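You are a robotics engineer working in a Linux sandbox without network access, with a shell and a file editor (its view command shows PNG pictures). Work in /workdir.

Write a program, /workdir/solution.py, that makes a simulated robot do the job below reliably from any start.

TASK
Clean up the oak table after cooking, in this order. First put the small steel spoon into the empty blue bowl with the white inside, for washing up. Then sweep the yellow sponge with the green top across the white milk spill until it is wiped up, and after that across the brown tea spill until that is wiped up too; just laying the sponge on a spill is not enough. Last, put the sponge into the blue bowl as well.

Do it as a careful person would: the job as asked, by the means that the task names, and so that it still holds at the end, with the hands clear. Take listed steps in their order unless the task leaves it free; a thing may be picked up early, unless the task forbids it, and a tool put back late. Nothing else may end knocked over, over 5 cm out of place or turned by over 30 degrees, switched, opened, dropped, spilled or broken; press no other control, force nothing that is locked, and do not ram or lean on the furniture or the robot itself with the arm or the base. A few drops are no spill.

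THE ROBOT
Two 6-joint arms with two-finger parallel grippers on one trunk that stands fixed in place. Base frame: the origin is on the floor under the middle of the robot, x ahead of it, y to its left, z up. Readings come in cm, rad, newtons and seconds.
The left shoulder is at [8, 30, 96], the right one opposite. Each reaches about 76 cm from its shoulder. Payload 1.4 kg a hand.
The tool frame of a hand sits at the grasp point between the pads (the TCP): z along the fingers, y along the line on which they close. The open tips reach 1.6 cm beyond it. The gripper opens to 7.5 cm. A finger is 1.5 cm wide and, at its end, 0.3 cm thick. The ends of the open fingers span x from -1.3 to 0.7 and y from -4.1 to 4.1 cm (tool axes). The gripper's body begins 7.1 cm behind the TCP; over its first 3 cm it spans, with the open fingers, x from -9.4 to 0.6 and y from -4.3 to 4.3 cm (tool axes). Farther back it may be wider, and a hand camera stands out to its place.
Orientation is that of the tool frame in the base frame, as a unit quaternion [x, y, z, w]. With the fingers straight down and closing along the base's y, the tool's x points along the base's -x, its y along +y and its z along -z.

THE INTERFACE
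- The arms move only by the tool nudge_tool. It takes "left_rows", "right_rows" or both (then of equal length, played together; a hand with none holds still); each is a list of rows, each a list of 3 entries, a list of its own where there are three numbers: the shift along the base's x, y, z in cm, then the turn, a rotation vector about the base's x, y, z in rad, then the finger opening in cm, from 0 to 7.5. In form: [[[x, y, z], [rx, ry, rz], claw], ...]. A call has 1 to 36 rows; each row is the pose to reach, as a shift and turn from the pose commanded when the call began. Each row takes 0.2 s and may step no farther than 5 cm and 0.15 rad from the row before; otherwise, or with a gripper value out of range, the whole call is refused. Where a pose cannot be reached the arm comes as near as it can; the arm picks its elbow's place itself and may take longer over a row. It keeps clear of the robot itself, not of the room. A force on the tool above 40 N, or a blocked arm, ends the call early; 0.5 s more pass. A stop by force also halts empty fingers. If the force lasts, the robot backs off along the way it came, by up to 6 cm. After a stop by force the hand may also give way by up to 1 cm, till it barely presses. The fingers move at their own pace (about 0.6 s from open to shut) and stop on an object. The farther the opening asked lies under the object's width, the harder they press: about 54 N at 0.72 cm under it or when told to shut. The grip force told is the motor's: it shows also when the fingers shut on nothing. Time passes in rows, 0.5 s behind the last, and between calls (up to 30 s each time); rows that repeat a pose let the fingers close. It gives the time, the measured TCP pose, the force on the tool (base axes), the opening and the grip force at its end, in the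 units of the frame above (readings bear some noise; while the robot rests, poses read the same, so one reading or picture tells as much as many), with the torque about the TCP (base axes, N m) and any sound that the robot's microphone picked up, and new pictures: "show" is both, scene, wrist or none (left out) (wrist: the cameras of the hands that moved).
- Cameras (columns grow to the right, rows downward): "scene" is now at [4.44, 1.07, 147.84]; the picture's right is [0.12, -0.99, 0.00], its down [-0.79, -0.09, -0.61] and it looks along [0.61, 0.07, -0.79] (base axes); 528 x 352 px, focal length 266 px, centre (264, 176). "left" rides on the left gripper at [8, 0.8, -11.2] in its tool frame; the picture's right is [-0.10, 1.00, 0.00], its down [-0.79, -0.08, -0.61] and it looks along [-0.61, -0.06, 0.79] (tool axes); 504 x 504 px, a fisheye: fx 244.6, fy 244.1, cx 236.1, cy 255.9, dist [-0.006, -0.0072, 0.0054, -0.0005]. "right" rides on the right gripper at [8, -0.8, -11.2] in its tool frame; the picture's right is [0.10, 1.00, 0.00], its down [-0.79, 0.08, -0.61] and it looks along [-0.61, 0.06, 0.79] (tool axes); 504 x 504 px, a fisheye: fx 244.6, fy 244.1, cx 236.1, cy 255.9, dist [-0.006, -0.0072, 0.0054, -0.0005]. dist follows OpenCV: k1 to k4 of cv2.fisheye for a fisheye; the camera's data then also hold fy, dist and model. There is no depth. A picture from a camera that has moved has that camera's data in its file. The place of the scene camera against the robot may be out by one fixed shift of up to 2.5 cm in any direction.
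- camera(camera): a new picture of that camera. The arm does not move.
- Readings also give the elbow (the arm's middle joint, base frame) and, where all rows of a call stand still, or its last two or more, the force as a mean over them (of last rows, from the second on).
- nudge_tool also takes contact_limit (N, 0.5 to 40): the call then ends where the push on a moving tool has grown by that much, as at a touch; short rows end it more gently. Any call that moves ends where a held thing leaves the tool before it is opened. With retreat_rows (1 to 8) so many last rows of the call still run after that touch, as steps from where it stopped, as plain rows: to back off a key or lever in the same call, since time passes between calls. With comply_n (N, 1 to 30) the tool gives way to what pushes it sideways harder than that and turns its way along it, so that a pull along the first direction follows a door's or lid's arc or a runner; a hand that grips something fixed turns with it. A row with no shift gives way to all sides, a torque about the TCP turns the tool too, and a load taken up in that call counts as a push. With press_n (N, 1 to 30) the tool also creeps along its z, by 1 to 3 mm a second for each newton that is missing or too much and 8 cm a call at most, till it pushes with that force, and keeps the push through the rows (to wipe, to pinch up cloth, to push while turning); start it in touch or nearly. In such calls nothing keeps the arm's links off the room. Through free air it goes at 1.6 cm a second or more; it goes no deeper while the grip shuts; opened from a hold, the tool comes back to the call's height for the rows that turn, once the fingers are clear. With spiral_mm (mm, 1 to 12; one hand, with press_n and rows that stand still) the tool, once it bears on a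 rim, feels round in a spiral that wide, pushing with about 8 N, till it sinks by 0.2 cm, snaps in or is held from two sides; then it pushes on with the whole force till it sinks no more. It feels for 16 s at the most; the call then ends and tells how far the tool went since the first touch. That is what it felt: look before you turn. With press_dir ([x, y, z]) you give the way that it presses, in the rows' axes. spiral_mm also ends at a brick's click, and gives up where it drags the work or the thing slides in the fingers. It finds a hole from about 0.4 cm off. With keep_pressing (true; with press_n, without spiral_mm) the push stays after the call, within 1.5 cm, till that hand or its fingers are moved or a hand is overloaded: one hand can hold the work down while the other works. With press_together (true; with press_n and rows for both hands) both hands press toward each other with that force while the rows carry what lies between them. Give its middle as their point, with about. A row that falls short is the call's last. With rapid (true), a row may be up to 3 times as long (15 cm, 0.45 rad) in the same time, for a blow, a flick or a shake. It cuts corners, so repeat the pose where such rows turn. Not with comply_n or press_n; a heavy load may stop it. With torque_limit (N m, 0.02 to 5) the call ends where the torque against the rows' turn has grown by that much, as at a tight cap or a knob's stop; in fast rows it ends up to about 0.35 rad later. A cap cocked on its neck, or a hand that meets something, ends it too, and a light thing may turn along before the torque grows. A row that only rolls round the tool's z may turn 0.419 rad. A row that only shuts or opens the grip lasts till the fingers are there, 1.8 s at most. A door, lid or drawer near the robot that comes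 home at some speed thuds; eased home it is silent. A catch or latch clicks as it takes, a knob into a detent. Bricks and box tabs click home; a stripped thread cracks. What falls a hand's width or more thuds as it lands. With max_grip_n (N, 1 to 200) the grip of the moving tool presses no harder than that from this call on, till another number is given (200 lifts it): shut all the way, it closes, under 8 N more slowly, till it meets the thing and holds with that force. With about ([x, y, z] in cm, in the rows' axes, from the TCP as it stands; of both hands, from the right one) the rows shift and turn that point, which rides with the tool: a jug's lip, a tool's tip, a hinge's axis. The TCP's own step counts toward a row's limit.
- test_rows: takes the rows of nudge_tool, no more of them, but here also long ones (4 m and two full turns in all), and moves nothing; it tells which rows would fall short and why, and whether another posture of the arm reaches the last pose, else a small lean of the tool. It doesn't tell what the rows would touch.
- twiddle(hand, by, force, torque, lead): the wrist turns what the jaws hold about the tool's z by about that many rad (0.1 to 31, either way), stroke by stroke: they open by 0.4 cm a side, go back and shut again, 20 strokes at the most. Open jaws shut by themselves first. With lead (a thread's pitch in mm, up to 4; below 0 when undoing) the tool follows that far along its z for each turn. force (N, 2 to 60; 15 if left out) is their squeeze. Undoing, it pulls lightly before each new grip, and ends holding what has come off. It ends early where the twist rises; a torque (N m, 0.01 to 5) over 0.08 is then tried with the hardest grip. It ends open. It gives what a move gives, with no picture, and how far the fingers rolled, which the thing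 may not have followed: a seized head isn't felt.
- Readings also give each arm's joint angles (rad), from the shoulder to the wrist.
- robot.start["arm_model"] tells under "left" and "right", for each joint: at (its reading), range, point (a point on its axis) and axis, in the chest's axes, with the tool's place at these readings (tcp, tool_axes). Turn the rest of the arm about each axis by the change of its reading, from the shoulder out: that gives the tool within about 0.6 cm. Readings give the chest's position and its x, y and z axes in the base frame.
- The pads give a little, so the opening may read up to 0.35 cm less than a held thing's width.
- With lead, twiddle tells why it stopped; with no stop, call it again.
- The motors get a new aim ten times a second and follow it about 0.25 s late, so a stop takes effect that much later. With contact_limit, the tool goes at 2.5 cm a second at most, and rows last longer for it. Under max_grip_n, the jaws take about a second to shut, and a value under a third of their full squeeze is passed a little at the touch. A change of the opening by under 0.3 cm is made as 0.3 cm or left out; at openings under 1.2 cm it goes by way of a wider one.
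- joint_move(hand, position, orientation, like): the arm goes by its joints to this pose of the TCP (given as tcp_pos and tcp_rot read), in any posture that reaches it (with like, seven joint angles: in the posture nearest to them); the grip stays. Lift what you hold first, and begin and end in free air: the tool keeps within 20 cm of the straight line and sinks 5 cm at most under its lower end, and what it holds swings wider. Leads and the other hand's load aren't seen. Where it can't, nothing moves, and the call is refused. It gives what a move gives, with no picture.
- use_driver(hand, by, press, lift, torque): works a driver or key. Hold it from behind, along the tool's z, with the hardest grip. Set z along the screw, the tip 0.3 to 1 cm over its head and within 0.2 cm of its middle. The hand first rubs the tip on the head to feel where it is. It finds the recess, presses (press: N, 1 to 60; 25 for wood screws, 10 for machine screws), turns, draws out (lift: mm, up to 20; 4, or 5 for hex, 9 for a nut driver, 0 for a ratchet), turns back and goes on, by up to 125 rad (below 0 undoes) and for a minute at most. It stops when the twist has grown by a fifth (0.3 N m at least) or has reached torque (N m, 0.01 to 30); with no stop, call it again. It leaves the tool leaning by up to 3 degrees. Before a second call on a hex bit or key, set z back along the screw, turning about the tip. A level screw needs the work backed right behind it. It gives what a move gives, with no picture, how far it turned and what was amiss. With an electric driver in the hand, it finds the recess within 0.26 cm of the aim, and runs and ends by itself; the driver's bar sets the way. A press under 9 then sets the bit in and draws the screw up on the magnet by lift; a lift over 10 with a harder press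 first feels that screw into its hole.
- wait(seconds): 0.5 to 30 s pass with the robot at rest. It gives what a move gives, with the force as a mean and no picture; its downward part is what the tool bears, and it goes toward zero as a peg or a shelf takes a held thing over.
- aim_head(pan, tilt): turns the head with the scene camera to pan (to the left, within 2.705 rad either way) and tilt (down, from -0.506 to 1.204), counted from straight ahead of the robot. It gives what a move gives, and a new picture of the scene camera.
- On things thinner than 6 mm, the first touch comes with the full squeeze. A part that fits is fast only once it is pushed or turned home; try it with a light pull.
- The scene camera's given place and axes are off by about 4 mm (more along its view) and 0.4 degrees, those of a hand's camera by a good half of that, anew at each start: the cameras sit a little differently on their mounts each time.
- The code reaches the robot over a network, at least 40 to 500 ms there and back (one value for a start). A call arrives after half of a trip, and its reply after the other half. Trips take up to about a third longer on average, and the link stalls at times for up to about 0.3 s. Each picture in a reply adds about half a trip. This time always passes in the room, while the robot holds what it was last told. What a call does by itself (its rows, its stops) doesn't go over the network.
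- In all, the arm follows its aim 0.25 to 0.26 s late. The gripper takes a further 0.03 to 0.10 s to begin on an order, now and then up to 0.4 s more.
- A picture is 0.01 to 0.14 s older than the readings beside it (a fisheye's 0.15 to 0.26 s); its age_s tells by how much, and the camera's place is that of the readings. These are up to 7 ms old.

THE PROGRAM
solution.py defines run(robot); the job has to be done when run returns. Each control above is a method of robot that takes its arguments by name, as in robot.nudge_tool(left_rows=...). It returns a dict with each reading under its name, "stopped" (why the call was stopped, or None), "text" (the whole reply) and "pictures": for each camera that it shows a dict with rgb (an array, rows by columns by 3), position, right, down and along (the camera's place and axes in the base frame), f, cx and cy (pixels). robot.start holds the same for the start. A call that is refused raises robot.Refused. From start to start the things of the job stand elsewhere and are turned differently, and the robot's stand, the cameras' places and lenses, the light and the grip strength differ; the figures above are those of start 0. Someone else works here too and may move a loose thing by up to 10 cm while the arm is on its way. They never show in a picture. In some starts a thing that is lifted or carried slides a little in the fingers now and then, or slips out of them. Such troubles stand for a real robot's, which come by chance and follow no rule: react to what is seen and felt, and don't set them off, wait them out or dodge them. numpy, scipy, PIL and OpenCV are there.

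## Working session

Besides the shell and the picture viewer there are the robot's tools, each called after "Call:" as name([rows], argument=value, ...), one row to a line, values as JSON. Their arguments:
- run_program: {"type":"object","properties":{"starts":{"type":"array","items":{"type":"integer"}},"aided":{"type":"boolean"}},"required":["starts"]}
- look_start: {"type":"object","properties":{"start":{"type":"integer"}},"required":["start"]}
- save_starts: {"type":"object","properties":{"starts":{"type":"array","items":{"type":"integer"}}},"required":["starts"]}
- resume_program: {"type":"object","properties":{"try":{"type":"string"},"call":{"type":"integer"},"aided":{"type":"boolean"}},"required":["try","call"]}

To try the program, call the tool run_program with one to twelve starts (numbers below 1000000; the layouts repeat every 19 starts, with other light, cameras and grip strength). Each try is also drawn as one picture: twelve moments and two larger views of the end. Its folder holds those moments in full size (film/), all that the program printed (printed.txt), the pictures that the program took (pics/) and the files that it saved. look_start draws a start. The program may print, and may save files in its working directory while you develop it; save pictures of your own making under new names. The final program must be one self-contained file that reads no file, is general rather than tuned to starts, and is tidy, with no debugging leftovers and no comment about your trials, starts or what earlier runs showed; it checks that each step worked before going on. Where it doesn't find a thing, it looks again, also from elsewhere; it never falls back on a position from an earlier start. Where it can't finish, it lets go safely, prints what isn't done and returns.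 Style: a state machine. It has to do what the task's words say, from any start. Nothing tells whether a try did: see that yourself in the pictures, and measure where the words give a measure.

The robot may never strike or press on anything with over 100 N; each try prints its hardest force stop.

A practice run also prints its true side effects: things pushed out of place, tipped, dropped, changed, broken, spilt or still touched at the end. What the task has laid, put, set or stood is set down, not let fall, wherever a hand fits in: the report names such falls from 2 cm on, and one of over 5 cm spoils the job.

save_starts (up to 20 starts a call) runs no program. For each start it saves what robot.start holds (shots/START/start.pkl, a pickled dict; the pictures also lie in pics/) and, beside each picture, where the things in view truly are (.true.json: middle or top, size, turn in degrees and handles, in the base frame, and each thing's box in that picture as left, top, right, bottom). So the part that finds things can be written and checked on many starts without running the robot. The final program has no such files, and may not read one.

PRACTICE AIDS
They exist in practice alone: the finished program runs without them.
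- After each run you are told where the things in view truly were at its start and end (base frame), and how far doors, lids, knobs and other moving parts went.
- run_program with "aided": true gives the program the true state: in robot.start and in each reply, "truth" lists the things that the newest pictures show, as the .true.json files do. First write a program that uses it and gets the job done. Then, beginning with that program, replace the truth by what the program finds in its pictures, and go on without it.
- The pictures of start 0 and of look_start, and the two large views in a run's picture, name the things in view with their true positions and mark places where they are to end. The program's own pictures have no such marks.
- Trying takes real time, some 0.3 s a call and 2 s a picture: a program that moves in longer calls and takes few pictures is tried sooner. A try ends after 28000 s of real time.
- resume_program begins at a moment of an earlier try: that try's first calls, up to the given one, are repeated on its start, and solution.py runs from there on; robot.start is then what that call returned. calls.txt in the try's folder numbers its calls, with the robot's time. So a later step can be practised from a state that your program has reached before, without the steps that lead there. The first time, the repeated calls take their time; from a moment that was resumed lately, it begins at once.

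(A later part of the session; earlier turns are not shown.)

```bash
cd /workdir/dev; cat p1_vision.py
```

```text
# ---------------------------------------------------------------- pictures

class View:
    """One picture with its camera. A hand camera's view also has the hand's place and axes."""

    def __init__(self, picture, tcp=None, tool=None):
        self.rgb = picture["rgb"].astype(np.float32)
        self.position = np.array(picture["position"], float)
        self.axes = np.array([picture["right"], picture["down"], picture["along"]], float)
        self.focal = np.array([picture["f"], picture.get("fy", picture["f"])])
        self.centre = np.array([picture["cx"], picture["cy"]]) - 0.5
        self.tcp, self.tool = tcp, tool
        self.angles = np.linspace(0, 1.35, 400)
        if picture.get("model") == "fisheye":
            self.radii = self.angles * np.polyval([*picture["dist"][::-1], 1], self.angles ** 2)
        else:
            self.radii = np.tan(self.angles)
        rows, columns = np.indices(self.rgb.shape[:2])
        self.rays = self.rays_at(np.stack([columns, rows], -1))
        self.clear = np.ones(rows.shape, bool) if tcp is None else self.past_the_hand()
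        self.balance()

    def balance(self):
        """Take out the colour cast, with the table's oak as the known colour."""
        colours, spots = Colours(self.rgb), self.hit(self.rays, TABLE)
        oak = self.clear & (colours.bright > 4) & (apart(spots, on_table(55, 0)) < 25)
        oak &= (np.abs(colours.red - OAK[0]) < 0.2) & (np.abs(colours.yellow - OAK[1]) < 0.2)
        if oak.sum() > 2000:
            cast = np.median(colours.red[oak]) - OAK[0], 0, OAK[1] - np.median(colours.yellow[oak])
            self.rgb *= np.exp(-np.array(cast, np.float32))

    def project(self, points):
        local = (points - self.position) @ self.axes.T
        off_axis = np.linalg.norm(local[..., :2], axis=-1) + 1e-9
        radius = np.interp(np.arctan2(off_axis, local[..., 2]), self.angles, self.radii)
        return self.centre + self.focal * local[..., :2] * (radius / off_axis)[..., None]

    def rays_at(self, pixels):
        offset = (pixels - self.centre) / self.focal
        radius = np.linalg.norm(offset, axis=-1, keepdims=True) + 1e-9
        angle = np.interp(radius, self.radii, self.angles)
        return np.concatenate([offset / radius * np.sin(angle), np.cos(angle)], -1) @ self.axes

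    def hit(self, rays, height):
        """Where rays meet the level plane at this height."""
        return self.position + rays * (height - self.position[2]) / np.minimum(rays[..., 2:], -0.02)

    def past_the_hand(self):
        """The pixels inside the lens's circle that the open fingers and the gripper leave free."""
        rays, eye = self.rays @ self.tool, (self.position - self.tcp) @ self.tool
        level = eye + rays * (1.8 - eye[2]) / np.maximum(rays[..., 2:], 0.02)
        between = (np.abs(level[..., 1]) < 3.2) & (level[..., 0] > -9)
        return ((level[..., 0] > 1.0) | between) & (self.rays @ self.axes[2] > np.cos(1.02))

    def finger_edges(self, opening):
        """How well the fingers' inner edges fit the picture, for each of the camera's mount errors."""
        sides = np.array([[-1], [1]])
        edges = FINGER_EDGE + np.multiply.outer(sides * opening / 2 - MOUNT_ERRORS, [0, 1, 0])[..., None, :]
        columns, rows = np.moveaxis(self.project(self.tcp + edges @ self.tool.T), -1, 0)
        shades = map_coordinates(self.rgb.mean(-1), [rows, columns], order=1)
        return gaussian_filter1d((sides * np.gradient(shades, axis=1).mean(-1)).sum(0), 2)


class Colours:
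    """Colour maps that shade changes little: log ratios of the channels."""

    def __init__(self, rgb):
        logs = np.log(np.maximum(rgb, 0) + 5)
        self.red = logs[..., 0] - logs[..., 1]
        self.yellow = logs[..., 1] - logs[..., 2]
        self.white = logs.min(-1)
        self.bright = logs.max(-1)
        self.tint = np.abs(self.red - 0.05) + np.abs(self.yellow - 0.1)


class TopView(Colours):
    """A picture redrawn from straight above, true to scale at one height."""

    def __init__(self, view, height, zone=ZONE, step=0.25):
        self.corner, self.step = np.array([zone[0][0], zone[1][0]]), step
        x, y = np.meshgrid(np.arange(*zone[0], step), np.arange(*zone[1], step), indexing="ij")
        self.points = np.stack([x, y, np.full_like(x, TABLE)], -1)
        u, v = np.moveaxis(view.project(self.points + (height - TABLE) * UP).astype(np.float32), -1, 0)
        self.seen = cv2.remap(view.clear.astype(np.uint8), u, v, cv2.INTER_NEAREST) > 0
        rgb = cv2.remap(cv2.GaussianBlur(view.rgb, (0, 0), 0.7), u, v, cv2.INTER_LINEAR)
        rgb[~self.seen] = np.median(rgb[self.seen], axis=0) if self.seen.any() else 0
        super().__init__(rgb)

    def sample(self, values, points, order=0):
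        """The map's values at these points; beyond its border, masks are false and the rest goes on unchanged."""
        cells = np.moveaxis((points[..., :2] - self.corner) / self.step, -1, 0)
        return map_coordinates(values, cells, order=order, mode="constant" if values.dtype == bool else "nearest")

    def smooth(self, values, sigma):
        return cv2.GaussianBlur(values.astype(np.float32), (0, 0), sigma / self.step)

    def wood(self):
        """Cells with the colour of the table top."""
        warm = self.seen & (self.tint > 0.3) & (self.red > 0.15)
        like = self.seen & (self.tint > 0.17)
        for values, spread in ((self.red, 0.22), (self.yellow, 0.3), (self.bright, 0.7)):
            like &= np.abs(values - np.median(values[warm] if warm.any() else values)) < spread
        return like

    def streaks(self):
        """Maps to find grey streaks in: the tint, where there is wood, and where it is dark."""
        return (self.smooth(np.minimum(self.tint, 0.6), 0.15), self.smooth(self.wood(), 0.3) > 0.4,
                self.smooth(self.white, 0.3) < np.median(self.white) - 0.5)


def around(at, half):
    return (at[0] - half, at[0] + half), (at[1] - half, at[1] + half)


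@dataclass
class Fit:
    """A thing fitted to a picture, with the hand's true tilt and rise against its readings."""
    thing: Thing
    tilt: float = 0.0
    rise: float = 0.0
    misfit: float = 0.0
    cost: float = 0.0


def fit_outlines(view, outlines, guess):
    """Fit a thing to outlines: pairs of (rays through the outline, points of each convex part within it)."""
    pivot = view.position if view.tcp is None else view.tcp
    loose = np.array([30, 30, 3] + ([0.005, 0.005, 1.0] if view.tcp is None else [0.06, 0.06, 0.6]))
    start = np.array([guess.at[0], guess.at[1], guess.yaw, 0, 0, 0])
    ahead = outlines[0][0].mean(0)
    frame = Rotation.align_vectors([UP], [ahead])[0]

    def flat(rays):
        rays = frame.apply(rays)
        return view.focal[0] * rays[:, :2] / np.maximum(rays[:, 2:], 1e-3)

    def gaps(p):
        turn = Rotation.from_rotvec([p[3], p[4], 0])
        eye = pivot + turn.apply(view.position - pivot) + p[5] * UP

        def outside(pixels, part):
            rays = turn.inv().apply(laid_out(part, on_table(p[0], p[1]), p[2]) - eye)
            sides = ConvexHull(flat(rays), qhull_options="QJ").equations
            return (pixels @ sides[:, :2].T + sides[:, 2]).max(1)

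        return np.concatenate([np.min([outside(pixels, part) for part in parts], 0) for pixels, parts in seen])

    def residuals(p, scale):
        gap = gaps(p)
        robust = np.sign(gap) * scale * np.sqrt(np.log1p((gap / scale) ** 2))
        return np.concatenate([robust * np.sqrt(20 / len(gap)), (p - start) / loose])

    seen = [(flat(rays), parts) for rays, parts in outlines]
    best = start
    for scale in (20.0, 2.0):
        best = least_squares(residuals, best, args=(scale,), x_scale=[1, 1, 0.1, 0.05, 0.05, 0.5],
                             method="lm", max_nfev=300).x
    return Fit(replace(guess, at=on_table(best[0], best[1]), yaw=best[2]), np.hypot(*best[3:5]), best[5],
               np.percentile(np.abs(gaps(best)), 70), (residuals(best, 2.0) ** 2).sum())


def outline_rays(view, mask, window):
    """Rays through the border of a mask's large parts, except where they run out of the window."""
    fine = cv2.resize(mask.astype(np.float32), None, fx=3, fy=3, interpolation=cv2.INTER_LINEAR)
    contours, _ = cv2.findContours((fine > 0.5).astype(np.uint8), cv2.RETR_EXTERNAL, cv2.CHAIN_APPROX_NONE)
    if not contours:
        return np.zeros((0, 3))
    longest = max(len(contour) for contour in contours)
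    pixels = (np.vstack([contour for contour in contours if len(contour) > 0.25 * longest])[:, 0] - 1) / 3
    free = cv2.erode(window.astype(np.uint8), np.ones((5, 5), np.uint8), borderValue=0)
    columns, rows = np.clip(pixels, 0, None).astype(int).T
    pixels = pixels[free[rows, columns] > 0]
    return view.rays_at(pixels[::max(1, len(pixels) // 120)])


def find_sponge(view, bowl=None):
    """The yellow and green blob of a sponge's size, fitted lying flat or on its side."""
    rgb = cv2.GaussianBlur(view.rgb, (0, 0), 0.7)
    colours = Colours(rgb)
    spots = view.hit(view.rays, TABLE + SPONGE_HEIGHT)
    area = ((spots - view.position) ** 2).sum(-1) / view.focal.prod()
    inside = view.clear & (colours.bright > 2.9)
    for axis, (low, high) in enumerate(ZONE):
        inside &= (spots[..., axis] > low - 10) & (spots[..., axis] < high)
    green = inside & (colours.red < -0.02) & (colours.yellow - colours.red > 0.16)
    both = green | inside & (colours.yellow - colours.red > 0.4)
    both = cv2.morphologyEx(both.astype(np.uint8), cv2.MORPH_OPEN, np.ones((3, 3), np.uint8))
    count, labels = cv2.connectedComponents(both)
    deep_green = green & (colours.red < -0.06) & (colours.yellow - colours.red > 0.25)
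    sizes, greens = (np.bincount(labels.ravel(), (area * mask).ravel(), count) for mask in (both, deep_green))
    greens[(sizes < 10) | (sizes > 130)] = 0
    if greens.max() < 0.6:
        return None
    whole = labels == greens.argmax()
    green &= whole
    if bowl is not None and apart(view.hit(view.rays[whole].mean(0), TABLE + BOWL_HEIGHT), bowl.at) < 5.5:
        return Fit(Thing(bowl.at, in_bowl=True))

    def guess(mask):
        (x, y), (a, b), angle = cv2.minAreaRect(spots[mask][:, :2].astype(np.float32))
        return Thing(on_table(x, y), np.radians(angle) + (np.pi / 2 if b > a else 0))

    outline = outline_rays(view, whole, view.clear)
    if len(outline) < 20:
        return None
    box = rounded_box(SPONGE_LENGTH, SPONGE_WIDTH, (0, SPONGE_HEIGHT), 0.6)
    flat = (outline, [box])
    fits = []
    green_faces_us = green.sum() > 0.3 * whole.sum()
    upended = green_faces_us and view.tcp is None and view.rays[green, 2].mean() < view.rays[whole, 2].mean() - 0.001
    if green_faces_us and not upended:
        pad = rounded_box(SPONGE_LENGTH, SPONGE_WIDTH, (SPONGE_HEIGHT - SPONGE_PAD, SPONGE_HEIGHT), 0.6)
        fits.append(fit_outlines(view, [flat, (outline_rays(view, green, view.clear), [pad])], guess(green)))
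    if not fits or fits[0].misfit > 2.0:
        upright = (outline, [box[:, [0, 2, 1]] + [0, -SPONGE_HEIGHT / 2, SPONGE_WIDTH / 2]])
        for turn in np.arange(4) * np.pi / 4:
            first = replace(guess(whole), yaw=guess(whole).yaw + turn)
            fits.append(fit_outlines(view, [upright], replace(first, on_side=True)))
            fits += [] if upended else [fit_outlines(view, [flat], first)]
    best = min(fits, key=lambda fit: fit.misfit)
    return best if best.misfit < 4.0 else None


def find_bowl(view, zone=ZONE, least=0.4):
    """The white disc of the rim's size with some blue at its border."""
    spokes = ring(1.0, 48)

    def best_disc(height):
        top = TopView(view, TABLE + height, zone)
        white = top.smooth(top.white - 2 * np.minimum(top.tint, 0.4), 0.25)
        centres = top.points[::2, ::2].reshape(-1, 1, 3)
        inner, rim, outer = (top.sample(white, centres + (BOWL_RADIUS + d) * spokes) for d in (-0.9, -0.2, 0.9))
        scores = np.clip(np.maximum(inner, rim) - outer, 0, 0.6).mean(1) / 0.6
        return scores.max(), centres[scores.argmax(), 0], height, top

    doubts = (0,) if view.tcp is None else (-1.2, 0, 1.2, 2.4)
    score, centre, height, top = max((best_disc(BOWL_HEIGHT + doubt) for doubt in doubts), key=lambda disc: disc[0])
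    if score < least:
        return None
    border = centre + np.vstack([ring(radius, 90) for radius in np.arange(6.5, 11, 0.25)])
    if view.tcp is None and (top.sample(top.red + top.yellow, border) < 0.12).sum() < 5:
        return None
    radii = np.arange(-1.4, 1.4, 0.05) + BOWL_RADIUS
    points = centre + height * UP + radii[:, None, None] * spokes
    pixels = view.project(points)[..., ::-1]
    whiteness = Colours(cv2.GaussianBlur(view.rgb, (0, 0), 0.8))
    profile = map_coordinates(np.exp(whiteness.white), np.moveaxis(pixels, -1, 0), order=1, mode="nearest")
    steps = profile[:-4] - profile[4:]
    edge = points[steps.argmax(0) + 2, np.arange(len(spokes))]
    beyond = profile[np.minimum(steps.argmax(0) + 8, len(radii) - 1), np.arange(len(spokes))]
    rays = (edge - view.position)[profile.max(0) > 1.4 * beyond]
    if len(rays) < 16:
        return None
    rays /= np.linalg.norm(rays, axis=1, keepdims=True)
    DBG('bowl score', score, height)
    return fit_outlines(view, [(rays, [ring(BOWL_RADIUS, 72) + BOWL_HEIGHT * UP])], Thing(centre))


def off_bowl(eye, rays, bowl):
    """How far rays from the eye pass outside the bowl, taken as half a ball; below 0 they meet it."""
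    rays, middle = rays / np.linalg.norm(rays, axis=-1, keepdims=True), bowl.at + BOWL_HEIGHT * UP
    to_rim = (middle[2] - eye[2]) / np.minimum(rays[..., 2], -0.02)
    nearest = eye + rays * np.maximum(rays @ (middle - eye), to_rim)[..., None]
    return np.linalg.norm(nearest - middle, axis=-1) - BOWL_RADIUS


def shows_bowl(view, bowl):
    """Whether a view from very near has no wood where the bowl should be, and no blue or white just beyond it."""
    colours, outside = Colours(cv2.GaussianBlur(view.rgb, (0, 0), 1.0)), off_bowl(view.position, view.rays, bowl)
    inside, beyond = outside < -1.2, view.clear & (outside > 1.5) & (outside < 5)
    wood = (colours.red > 0.18) & (np.abs(colours.yellow - colours.red - 0.07) < 0.2) & (colours.bright > 3.3)
    white = (colours.tint < 0.15) & (colours.bright > np.percentile(colours.bright[inside], 80) - 0.3)
    blue = colours.red + colours.yellow < -0.5
    DBG('bowl check', (wood & inside).sum() / inside.sum(), ((blue | white) & beyond).sum() / inside.sum())
    return (wood & inside).sum() + ((blue | white) & beyond).sum() < 0.15 * inside.sum()


def best_streak(top, tint, rate):
    """The place and yaw that rate best among the greyer cells, with that rating."""
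    def best_of(centres, yaws, order):
        scores = np.array([rate(centres, yaw, order) for yaw in yaws])
        turn, place = np.unravel_index(scores.argmax(), scores.shape)
        return Thing(centres[place], yaws[turn]), scores[turn, place]

    greyer = top.smooth(tint, 1.2) - tint > 0.04
    centres = top.points[::2, ::2][greyer[::2, ::2]]
    if not len(centres):
        return None, 0.0
    rough, _ = best_of(centres, np.radians(np.arange(0, 360, 5)), 0)
    nudges = strip(-1.2, 1.2, 25, *np.linspace(-0.5, 0.5, 11))
    return best_of(laid_out(nudges, rough.at, rough.yaw), rough.yaw + np.radians(np.arange(-5, 6)), 1)


def find_spoon(view, zone=ZONE, bowl=None, least=0.51, in_shade=False):
    """The grey streak with a wide head that has wood on both sides; in the bowl's shade, both may be dark."""
    top = TopView(view, TABLE + 0.7, zone, 0.2)
    tint, wood, unlike = top.streaks()
    if bowl is not None:
        shaded = in_shade & (apart(top.points, bowl.at) < BOWL_RADIUS + 6)
        unlike = unlike & ~shaded | (off_bowl(view.position, top.points - view.position, bowl) < 0.5)
        wood |= shaded
    tint[unlike] = 0.6
    stations = np.linspace(0.5 - SPOON_LENGTH / 2, SPOON_LENGTH / 2 - 0.5, 14)
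    head = (stations > -6.2) & (stations < -3)
    body, flank = np.where(head, 0.9, 0.1), np.where(stations < -2, 2.7, 1.5)
    probes = np.stack([np.stack([stations, side, 0 * side], -1)
                       for side in (-flank, -body, 0 * body, body, flank)]).reshape(-1, 3)

    def rate(centres, yaw, order):
        points = laid_out(probes, centres, yaw).reshape(len(centres), 5, -1, 3)
        values = top.sample(tint, points, order)
        contrast = np.minimum(values[:, 0], values[:, 4]) - values[:, 1:4].mean(1)
        free = top.sample(wood, points[:, ::4]).mean(2).min(1)
        return np.tanh(contrast / 0.25).mean(1) * np.minimum(free / 0.6, 1) ** 2

    spoon, score = best_streak(top, tint, rate)
    DBG('spoon score', score)
    if score < least:
        return None
    if view.tcp is None:
        return Fit(spoon)
    return outline_spoon(view, spoon, bowl) or (Fit(spoon) if score > 0.7 else None)


def find_handle(view, zone, bowl=None, least=0.65, expected=None):
    """The spoon by its smooth handle, since spilt salt may surround its head. Where it is expected, less will do."""
    top = TopView(view, TABLE + 0.5, zone, 0.2)
    (tint, wood, dark), shade = top.streaks(), top.smooth(top.white, 0.15)
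    if bowl is not None:
        tint[off_bowl(view.position, top.points - view.position, bowl) < 0.5] = 0.6
    lit = np.where(dark, 0.6, tint)
    left, handle, right = (strip(0.5, 6.5, 13, side) for side in (-1.5, 0, 1.5))
    beyond, head, halo = strip(7.8, 8.4, 2, 0), strip(-6, -3.5, 3, -0.9, 0, 0.9), ring(5.0, 12) - [4.75, 0, 0]

    def rate(centres, yaw, order):
        def at(values, points):
            return top.sample(values, laid_out(points, centres, yaw), order)

        body, flanks = at(lit, handle), np.array([at(lit, left), at(lit, right)])
        contrasts = (flanks.min(0) - body, np.median(flanks.max(0), 1, keepdims=True) - at(tint, head),
                     at(lit, beyond) - body[:, -2:])
        score = [0.3, 0.3, 0.1] @ np.array([np.tanh(contrast / 0.25).mean(1) for contrast in contrasts])
        score += 0.15 * (np.minimum(at(wood, left).mean(1), at(wood, right).mean(1)) + at(wood, halo).mean(1))
        score -= np.abs(np.diff(at(shade, handle))).mean(1) + 0.5 * body.mean(1)
        if expected is not None:
            for off in (wrap(yaw - expected.yaw) / 0.7, apart(centres, expected.at) / 8):
                score += 0.15 * np.maximum(1 - off ** 2, 0)
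        return score

    spoon, score = best_streak(top, tint, rate)
    DBG('handle score', score)
    return Fit(spoon) if score > least else None


def outline_spoon(view, line, bowl):
    """Fit the spoon to the grey along this line of a close view; ever purer grey, where the wood has a sheen."""
    spots = view.hit(view.rays, TABLE + 0.7) - line.at
    along, across = (np.abs(spots @ bearing(line.yaw + turn)) for turn in (0, np.pi / 2))
    near = view.clear & (along < 16) & (across < 2.6)
    if bowl is not None:
        near &= off_bowl(view.position, view.rays, bowl) > 0.3
    tint = Colours(cv2.GaussianBlur(view.rgb, (0, 0), 0.8)).tint
    tint /= np.percentile(tint[near], 75)
    wood = cv2.erode((near & (tint > 0.7)).astype(np.uint8), np.ones((3, 3), np.uint8)) > 0
    if wood.sum() < 100:
        return None
    brinks = ConvexHull(spots[wood][:, :2], qhull_options="QJ").equations
    near[near] = (spots[near][:, :2] @ brinks[:, :2].T + brinks[:, 2]).max(1) < 0
    guesses = [Thing(line.at + shift * bearing(line.yaw), line.yaw + turn)
               for turn in (0, np.pi) for shift in (0, -3, 3)]
    fits = []
    for limit in (0.55, 0.42, 0.3):
        grey = cv2.morphologyEx((near & (tint < limit)).astype(np.uint8), cv2.MORPH_CLOSE, np.ones((5, 5), np.uint8))
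        count, labels = cv2.connectedComponents(grey)
        on_axis = np.bincount(labels[(labels > 0) & (along < 6) & (across < 0.5)], minlength=count)
        outline = outline_rays(view, on_axis[labels] > 15, near)
        if len(outline) >= 20:
            fits += [fit_outlines(view, [(outline, spoon_shapes())], guess) for guess in guesses]
        if any(fit.misfit < 1.3 for fit in fits):
            break
    return min((fit for fit in fits if fit.misfit < 5), key=lambda fit: fit.cost, default=None)


def bowl_shades(view, bowl):
    """The pattern of light and dark inside the bowl's rim."""
    top = TopView(view, TABLE + BOWL_HEIGHT, around(bowl.at, 10))
    inside = np.vstack([ring(radius, int(10 * radius)) for radius in np.arange(0.5, BOWL_RADIUS - 1, 0.5)])
    shades = top.sample(top.smooth(top.white, 0.2), bowl.at + inside, order=1)
    return shades - np.median(shades)


def find_front_edge(top):
    """The table's near edge, x = a + b y: the longest line with the bright top beyond it."""
    y = np.arange(-40.0, 40.0)
    lines = np.stack(np.meshgrid(np.arange(ZONE[0][0] + 1, 55, 0.25), np.arange(-0.3, 0.3, 0.01)), -1).reshape(-1, 2)
    points = np.stack(np.broadcast_arrays(lines[:, :1] + lines[:, 1:] * y, y), -1)
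    step = top.sample(top.bright, points + [0.6, 0]) - top.sample(top.bright, points - [0.6, 0])
    return lines[np.clip(step, 0, 0.7).mean(1).argmax()]


@dataclass
class Spill:
    """A puddle: the middle of what is left of it, the table cells that it covered, and its contrast at first."""
    name: str
    at: np.ndarray
    cells: np.ndarray
    depth: float = 1.0
    left: tuple = ()            # what remained after each wipe

    @property
    def gone(self):
        """Whether nothing is left, or only a faint mark that another wipe did not change."""
        before, now = (1.0, 1.0, *self.left)[-2:]
        return now < 0.3 or before - 0.1 < now < 0.55

    def contrast(self, top):
        """How much each of its cells differs from the wood around, toward the liquid's colour."""
        tone = top.smooth(-top.red if self.name == "milk" else top.yellow, 0.3)
        return top.sample(tone, self.cells) - np.median(top.sample(tone, self.cells.mean(0) + ring(5.0, 36)))

    def check(self, top):
        """Note how strongly its worst patch still shows after a wipe, and where."""
        shares = self.contrast(top) / self.depth
        self.left += (shares.max(),)
        self.at = self.cells[shares >= min(shares.max(), 0.3)].mean(0)


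def find_spill(top, name, taken):
    """The patch with the tone of milk or tea that has plain wood all around it, away from taken places."""
    border, disc = ring(4.8, 24), np.vstack([ring(0.7, 4), ring(1.4, 8), ring(2.0, 12)])

    def against_wood(centres, offsets):
        return [top.sample(tone, centres + offsets) - np.median(top.sample(tone, centres + border), -1, keepdims=True)
                for tone in (top.red, top.yellow, top.bright)]

    def likeness(centres, offsets):
        """How much points look like the liquid, and how much like a glint that hides its colour."""
        redder, yellower, brighter = against_wood(centres, offsets)
        if name == "milk":
            return np.clip(np.minimum(-(redder + yellower) / 0.2 - 1, brighter / 0.1 + 1.5), 0, 1), 0 * brighter
        misses = (redder - 0.07) / 0.055, (yellower - 0.19) / 0.095, (brighter + 0.24) / 0.12
        brown = np.clip((top.sample(top.red, centres + offsets) - OAK[0]) / 0.08, 0, 1)
        glint = np.clip(np.minimum(brighter, -redder - yellower) / 0.15, 0, 1)
        return brown * np.exp(-sum(miss ** 2 for miss in misses)), glint

    centres = top.points[::2, ::2].reshape(-1, 1, 3)
    usable = top.sample(top.wood(), centres + border).mean(1) > 0.6
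    for place, radius in taken:
        usable &= apart(centres[:, 0], place) > radius
    centres = centres[usable]
    if not len(centres):
        return None
    redder, yellower, brighter = against_wood(centres, border)
    plain = (np.abs(redder) + np.abs(yellower) < 0.15) & (np.abs(brighter) < 0.2)
    liquid, glint = likeness(centres, disc)
    scores = liquid.mean(1) / np.maximum(1 - glint.mean(1), 0.5) * plain.mean(1) ** 2
    centre = centres[scores.argmax(), 0]
    DBG(name + ' score', scores.max(), np.where(apart(centres[:, 0], centre) > 5, scores, 0).max())
    if scores.max() < (0.6 if name == "milk" else 0.26):
        return None
    offsets = top.points[apart(top.points, centre) < 4.2] - centre
    cells = centre + offsets[np.maximum(*likeness(centre, offsets)) > 0.3]
    spill = Spill(name, cells.mean(0), cells)
    return replace(spill, depth=np.percentile(spill.contrast(top), 90))
```

```bash
cd /workdir/dev; cat p2_arm.py; cat x3.py; cat mkexp.sh
```

```text
# ---------------------------------------------------------------- arms

def hand_poses(at, heading, lean):
    at, heading, lean = np.broadcast_arrays(at, np.asarray(heading)[..., None], np.asarray(lean)[..., None])
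    return np.concatenate([at, heading[..., :1], lean[..., :1]], -1)


def raised(poses, height):
    return poses + np.multiply.outer(height, [0, 0, 1, 0, 0])


def tool_axes(poses):
    """The tool's axes, as columns."""
    ahead, across = bearing(poses[..., 3]), bearing(poses[..., 3] + np.pi / 2)
    cos, sin = np.cos(poses[..., 4:]), np.sin(poses[..., 4:])
    return np.stack([-cos * ahead - sin * UP, across, sin * ahead - cos * UP], -1)


def hand_balls(opening):
    """Balls (x, y, z, radius) in the tool frame that stand for the fingers, the gripper and its camera."""
    half = np.vstack([FINGER_BALLS + [0, opening / 2, 0, 0], BODY_BALLS])
    return np.vstack([half, half * [1, -1, 1, 1], CAMERA_BALLS])


def gaps_to(obstacle, poses, balls):
    """How far each ball is beside and above an obstacle: an upright cylinder (middle, radius, height)."""
    middle, radius, height = obstacle
    centres = poses[..., None, :3] + balls[:, :3] @ np.swapaxes(tool_axes(poses), -1, -2)
    return apart(centres, middle) - radius - balls[:, 3], centres[..., 2] - TABLE - height - balls[:, 3]


def room(poses, obstacles, balls):
    """The narrowest gap between the balls and the obstacles, at each pose."""
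    gaps = [np.maximum(*gaps_to(obstacle, poses, balls)).min(-1) for obstacle in obstacles]
    return np.min([np.full(poses.shape[:-1], np.inf), *gaps], axis=0)


def roominess(poses, obstacles, balls):
    """The room, on the scale of ease: 1 for ample."""
    return np.interp(room(poses, obstacles, balls), [-10, 0, 1.2, 2.8], [-4, HOPELESS, 0.1, 1])


class Link:
    """The robot, with its latest readings."""

    def __init__(self, robot):
        self.robot, self.readings = robot, dict(robot.start)

    def call(self, control, **arguments):
        try:
            reply = getattr(self.robot, control)(**arguments)
        except self.robot.Refused as refusal:
            raise Setback(f"{control} was refused: {refusal}") from refusal
        self.readings.update(reply)
        return reply


class Arm:
    """One arm: what it can reach, and its moves. All moves aim from the measured pose, since the joints are soft."""

    UPPER, FORE, WRIST, TCP = 26.4, 25.2, 7.37, np.array([4.3, 0, 16.7])

    def __init__(self, link, side):
        self.link, self.side = link, side
        sign = 1 if side == "left" else -1
        self.base = np.array([6.0, 30.0 * sign, 96.0])
        self.rest = np.array([28.0, 45.0 * sign, TABLE + 18, 0.5 * sign, 0.3])
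        self.posture = self.reading("joint angles").tolist()
        self.opening = OPEN
        self.hold = None
        self.climb = 0.0            # the sum of all rises that were asked for
        self.sag = 0.0              # how much lower the hand is than it reads, by sight and touch
        self.edge_votes = -10 * MOUNT_ERRORS ** 2

    def reading(self, name):
        return np.array(self.link.readings[f"{self.side}_{name}"], float)

    @property
    def axes(self):
        return Rotation.from_quat(self.reading("tcp_rot")).as_matrix()

    @property
    def pose(self):
        heading = azimuth(self.axes[:, 1]) - np.pi / 2
        fingers = self.axes[:, 2]
        lean = np.arctan2(fingers @ bearing(heading), -fingers[2])
        return hand_poses(self.reading("tcp_pos") - self.sag * UP, heading, lean)

    def slack(self, poses):
        """How far poses are from the arm's limits: below 0 out of reach, from 1 on comfortable."""
        axes = tool_axes(poses)
        wrist = poses[..., :3] + self.sag * UP - axes @ self.TCP - self.base
        out = bearing(azimuth(wrist))
        drop = np.arctan2(axes[..., 2, 2], (axes[..., 2] * out).sum(-1))
        far, high = apart(wrist, 0) - 2 - self.WRIST * np.cos(drop), wrist[..., 2] - self.WRIST * np.sin(drop)
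        span = np.hypot(far, high)
        bend = np.arccos(np.clip((span ** 2 - self.UPPER ** 2 - self.FORE ** 2) / (2 * self.UPPER * self.FORE), -1, 1))
        fore = np.arctan2(high, far) - np.arctan2(self.UPPER * np.sin(bend), self.FORE + self.UPPER * np.cos(bend))
        hinge = np.cos(drop)[..., None] * UP - np.sin(drop)[..., None] * out
        roll = np.arctan2((hinge * axes[..., 1]).sum(-1), -(hinge * axes[..., 0]).sum(-1))
        return np.min([(self.UPPER + self.FORE - 1.4 - span) / 3.5, (span - 15) / 4,
                       (1.5 - np.abs(fore - drop - 0.24)) / 0.3, (2.0 - np.abs(roll)) / 0.3], axis=0)

    def ease(self, poses, obstacles, balls):
        """The slack, or the room to the obstacles where that is tighter; 1 at most."""
        return np.minimum(self.slack(poses), roominess(poses, obstacles, balls))

    def within_reach(self, poses):
        """The poses, drawn toward the shoulder as far as is needed."""
        inward = hand_poses(bearing(azimuth(self.base - poses[..., :3])), 0.0, 0.0)
        drawn = poses + np.multiply.outer(np.arange(0, 20, 0.25), inward)
        first = (self.slack(drawn) >= 0).argmax(0)
        return poses + 0.25 * first[..., None] * inward

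    def unwound(self, poses):
        """The poses with their headings counted from the arm's own line, so that no turn goes round the back."""
        out = azimuth(poses[..., :3] - self.base)
        return hand_poses(poses[..., :3], out + wrap(poses[..., 3] - out), poses[..., 4])

    def route(self, goal, obstacles, height):
        """Poses up, round the shoulder at this height or as much higher as the obstacles ask, and down."""
        def polar(pose):
            offset = pose[:3] - self.base
            return np.array([apart(offset, 0), azimuth(offset), wrap(pose[3] - azimuth(offset)), pose[4]])

        start = self.pose
        radius, angle, turn, lean = np.linspace(polar(start), polar(goal), 80).T
        level = self.base * [1, 1, 0] + radius[:, None] * bearing(angle) + height * UP
        path = hand_poses(level, angle + turn, lean)
        balls = hand_balls(self.opening) if self.hold is None else self.hold.balls()
        for _ in range(2):
            path = self.within_reach(path)
            lift = np.zeros(len(path))
            for obstacle in obstacles:
                beside, above = gaps_to(obstacle, path, balls)
                lift = np.maximum(lift, np.where(beside < 4, 3.0 - above, 0).max(-1))
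            path = raised(path, (lift - 1.5 * apart(path[:, None], path)).max(1))
        path[:, 2] = np.maximum(path[:, 2], np.maximum(start[2] - apart(path, start), goal[2] - apart(path, goal)))
        path = self.unwound(np.vstack([start, path, goal]))
        return self.within_reach(np.vstack([np.linspace(*path[:2], 10), path[2:-2], np.linspace(*path[-2:], 10)]))

    def top_pace(self, poses):
        """The longest row that is safe here: with the arm stretched, the joints' friction reads as a great force."""
        return 0.6 + 3 * np.maximum(self.slack(poses), 0)

    def play(self, rows, **options):
        """Run rows, and make sure that nothing stopped them and that what was held still is."""
        reply = self.link.call("nudge_tool", **{f"{self.side}_rows": rows}, **options)
        self.climb += rows[-1][0][2]
        if self.hold is not None and not self.hold.is_firm():
            name, self.hold = self.hold.name, None
            raise Setback(f"the {name} slipped out of the {self.side} hand")
        if reply["stopped"]:
            raise Setback(f"the {self.side} hand was stopped: {reply['stopped']}")

    def follow(self, path, step, rest=1):
        """Go along poses at this many cm a row."""
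        path = self.unwound(np.vstack([self.pose, path]))
        steps, pace = np.diff(path, axis=0), np.minimum(step, self.top_pace(path[1:]))
        rows = np.maximum(np.linalg.norm(steps[:, :3], axis=1) / pace, np.linalg.norm(steps[:, 3:], axis=1) / 0.1)
        rows = np.concatenate([[0], np.cumsum(rows + 1e-6)])
        marks = np.r_[np.linspace(0, rows[-1], int(rows[-1]) + 2)[1:], [rows[-1]] * rest]
        poses = np.stack([np.interp(marks, rows, column) for column in path.T], -1)
        for part in np.array_split(poses, 1 + len(poses) // 34):
            shifts = part[:, :3] - self.pose[:3]
            turns = Rotation.from_matrix(tool_axes(part) @ self.axes.T).as_rotvec()
            lead = [[(shifts[0] / 2).tolist(), (turns[0] / 2).tolist(), self.opening]]
            lead *= bool(np.linalg.norm(shifts[0]) > 4.5 or np.linalg.norm(turns[0]) > 0.14)
            self.play(lead + [[shift.tolist(), turn.tolist(), self.opening] for shift, turn in zip(shifts, turns)])

    def travel(self, goal, obstacles=(), height=TABLE + CRUISE):
        """Go to a pose: low and slowly with a load, above all that stands on the table without."""
        if self.hold is None:
            self.follow(self.route(goal, obstacles, height), 3.5)
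        else:
            self.follow(self.route(goal, obstacles, TABLE + self.hold.height + CARRY), 2.5)
        self.settle(goal, 1.2)

    def park(self):
        """Go to the resting place; by the joints if, high over the table, the way ends at one of their limits."""
        def away():
            return np.linalg.norm(self.pose[:3] - self.rest[:3]) > 4

        try:
            if away():
                self.travel(self.rest)
        except Setback:
            if self.link.readings["stopped"] or self.pose[2] < TABLE + CRUISE - 3:
                raise
        if away() and self.pose[2] > TABLE + CRUISE - 3:
            self.link.call("joint_move", hand=self.side, position=self.rest[:3].tolist(), like=self.posture,
                           orientation=Rotation.from_matrix(tool_axes(self.rest)).as_quat().tolist())
        self.sag = 0.0

    def settle(self, goal, tolerance, weights=(1, 1, 1), tries=3):
        """Aim again until the error, weighted along the heading, across it and upward, is small."""
        goal = self.within_reach(goal)
        for _ in range(tries):
            error = Rotation.from_rotvec(-goal[3] * UP).apply(self.pose[:3] - goal[:3])
            if np.linalg.norm(error * weights) < tolerance:
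                return
            self.follow(goal, 2.0)

    def descend(self, goal, tolerance):
        """Go down in short steps, keeping to the line above the goal; tells whether the way was free."""
        height, lag = self.pose[2] - goal[2], self.pose[2] - self.climb
        for above in np.linspace(height, 0, 2 + int(max(height, 0) / 2))[1:]:
            self.follow(self.within_reach(raised(goal, above)), 1.0, rest=0)
            self.settle(raised(goal, above), tolerance, (0.4, 1, 0), tries=2)
            if self.pose[2] - self.climb > lag + 2.5:
                return False
        return True

    def lift(self, height):
        """Rise, straight up where the arm reaches; the command's first centimetre only unloads the joints."""
        goal = self.pose[2] + height
        for extra in (0.7, 0.2, 0.2, 0.2):
            left = goal - self.pose[2]
            if left < min(0.8, height / 3):
                return
            top = self.within_reach(raised(self.pose, left + extra))
            shift = top[:3] - self.pose[:3]
            rows = min(36, 2 + int(np.linalg.norm(shift) / min(1.8, self.top_pace(top))))
            self.play([[part.tolist(), [0, 0, 0], self.opening] for part in np.linspace(0, shift, rows + 1)[1:]])

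    def step_aside(self, obstacles):
        """Draw what is held along the table and out from under a rim, so that it can rise."""
        shifts = np.vstack([np.zeros(3), *(ring(far, 12) for far in np.arange(1.0, 6.0))])
        poses = self.pose + hand_poses(shifts, 0.0, 0.0)
        gaps = np.minimum(room(poses, obstacles, self.hold.balls()), 2.0)
        best = (gaps - 0.2 * apart(shifts, 0) + np.minimum(self.slack(poses), 0)).argmax()
        if best > 0:
            self.follow(self.within_reach(raised(poses[best], 0.5)), 1.0)

    def stay(self, rows):
        return [[[0, 0, 0], [0, 0, 0], self.opening]] * rows

    def touch_down(self, force):
        self.play(self.stay(8), press_n=force, press_dir=[0, 0, -1])

    def learn_sag(self, more):
        self.sag = float(np.clip(self.sag + more, -1.2, 2.8))

    def set_fingers(self, opening, force=FULL_GRIP):
        self.opening = opening
        rows = self.stay(5 if force == FULL_GRIP else 12)
        self.link.call("nudge_tool", **{f"{self.side}_rows": rows}, max_grip_n=force)

    def keep_off_brink(self, outward):
        """Roll and shift the hand a little, so that the finger on this side cannot hook under the table's edge."""
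        ahead, across = bearing(self.pose[3]), bearing(self.pose[3] + np.pi / 2)
        side = np.clip(1.5 * outward @ across, -1, 1)
        self.play([[(-0.7 * side * share * across).tolist(), (0.15 * side * share * ahead).tolist(), self.opening]
                   for share in (0.5, 1, 1)])

    def look(self):
        """A view from the hand, with the camera's place set right by where it sees the fingers."""
        picture = self.link.call("camera", camera=self.side)["pictures"][self.side]
        picture = {**picture, "position": np.array(picture["position"]) - self.sag * UP}
        view = View(picture, self.pose[:3], self.axes)
        if self.hold is None:
            self.edge_votes += view.finger_edges(self.reading("opening"))
        view.position += MOUNT_ERRORS[self.edge_votes.argmax()] * self.axes[:, 1]
        return view


@dataclass
class Hold:
    """A way to hold the spoon or the sponge: from above and behind, across its width."""
    name: str
    arm: Arm
    turn: float         # from the thing's yaw to the hand's heading
    lean: float
    on_side: bool = False
    along: float = 0.0  # how far from its middle, toward its yaw, it is gripped
    skew: float = 0.0   # how far the closing fingers turn it

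    @property
    def ahead(self):
        """How far the thing's middle lies ahead of the TCP."""
        return -self.along * np.cos(self.turn) + (3.2 * self.lean ** 2 if self.name == "sponge" else 0)

    @property
    def height(self):
        """How far its underside lies below the TCP."""
        return TIPS if self.name == "spoon" else TIPS + 0.6

    @property
    def width(self):
        """The opening while it is held."""
        if self.name == "spoon":
            return 3.2 if self.along < 0 else 1.2
        return 2.4 if self.on_side else 4.5

    @property
    def spread(self):
        """The opening that takes it in and lets it go."""
        return self.width + 3.3 if self.name == "spoon" else OPEN

    @property
    def strain(self):
        """How much less sure it is than a straight hold at the usual place."""
        return self.skew ** 2 + 0.3 * (self.along not in (0.0, HANDLE)) + 3 * max(0.0, self.lean - MAX_LEAN)

    def reverse(self):
        """Keep the hand's heading for a thing that turns out to lie the other way round."""
        self.turn = (self.turn + np.pi) % (2 * np.pi)

    def is_firm(self):
        return self.arm.reading("opening") > (0.05 if self.name == "spoon" else 0.25 * self.width)

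    def poses(self, at, yaw, dip=0.0):
        """Hand poses that have the middle of its underside at these places, its yaw end dipped by this angle."""
        heading, dip = np.asarray(yaw + self.turn), dip * np.cos(self.turn)
        forward, up = bearing(heading), UP
        forward, up = np.cos(dip) * forward - np.sin(dip) * up, np.sin(dip) * forward + np.cos(dip) * up
        return hand_poses(at - self.ahead * forward + self.height * up, heading, self.lean - dip)

    def grasp(self, at, yaw):
        """Hand poses that take hold of it where it lies."""
        return self.poses(at, yaw) + [0, 0, 0, self.skew, 0]

    def balls(self):
        """The hand's balls, with those of the held thing."""
        half = SPOON_LENGTH / 2 - 1 if self.name == "spoon" else SPONGE_LENGTH / 2 - 1
        sides = (0.0,) if self.name == "spoon" else (-2.0, 2.0)
        points = np.array([[x, y, 1.0] for x in np.linspace(-half, half, 5) for y in sides])
        pose = self.poses(np.zeros(3), 0.0)
        load = (points - pose[:3]) @ tool_axes(pose)
        return np.vstack([hand_balls(self.width + 1), np.c_[load, np.full(len(load), 1.2)]])


@dataclass
class Rake(Hold):
    """A way to pull the spoon's handle aside with the tips of the shut fingers."""
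    pull: float = 0.0   # from its yaw to the way it is pulled
    spread = strain = 0.0

    def reverse(self):
        super().reverse()
        self.pull = -self.pull

    def grasp(self, at, yaw):
        """Hand poses that have the tips beside the handle."""
        heading, tips = yaw + self.turn, at + self.along * bearing(yaw) - 2.0 * bearing(yaw + self.pull)
        return hand_poses(tips + TIPS * (UP - np.sin(self.lean) * bearing(heading)), heading, self.lean)


# test harness: let go of the spoon once in its first carry; stop once it is in the bowl
_play=Arm.play; DROP={'left':1}
def play(self,rows,**o):
    if DROP['left'] and self.hold is not None and self.hold.name=='spoon' and NOW[0] in('over_bowl','set_down') and len(rows)>=7 and not o:
        DROP['left']-=1; k=DROP['rng'].integers(1,len(rows)-3)
        rows=[[r[0],r[1],3.0 if k<=i<k+2 else r[2]] for i,r in enumerate(rows)]; rows=rows+[rows[-1]]*min(3,36-len(rows))
        print('  DROP at row',k,'of',len(rows))
        self.link.call("nudge_tool", **{f"{self.side}_rows": rows})
        self.climb += rows[-1][0][2]; self.hold=None
        raise Setback('the spoon was dropped by the harness')
    return _play(self,rows,**o)
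Arm.play=play
_survey=Job.survey
def survey(self):
    s=_survey(self)
    return State.DONE if self.open_steps[:1]!=['spoon'] and not FULL else s
Job.survey=survey
FULL=False
def _run(robot):
    DROP['rng']=np.random.default_rng(int(abs(robot.start['right_tcp_pos'][0]+robot.start['left_tcp_pos'][1])*1000))
    Job(robot).run()
#!/bin/bash
# build an experiment: parts + dev wrapper + the given file (which redefines _run)
cd /workdir/dev; cat p0_head.py p1_vision.py p2_arm.py p3_plan.py p4_job.py devwrap.py $1 > ../solution.py
```

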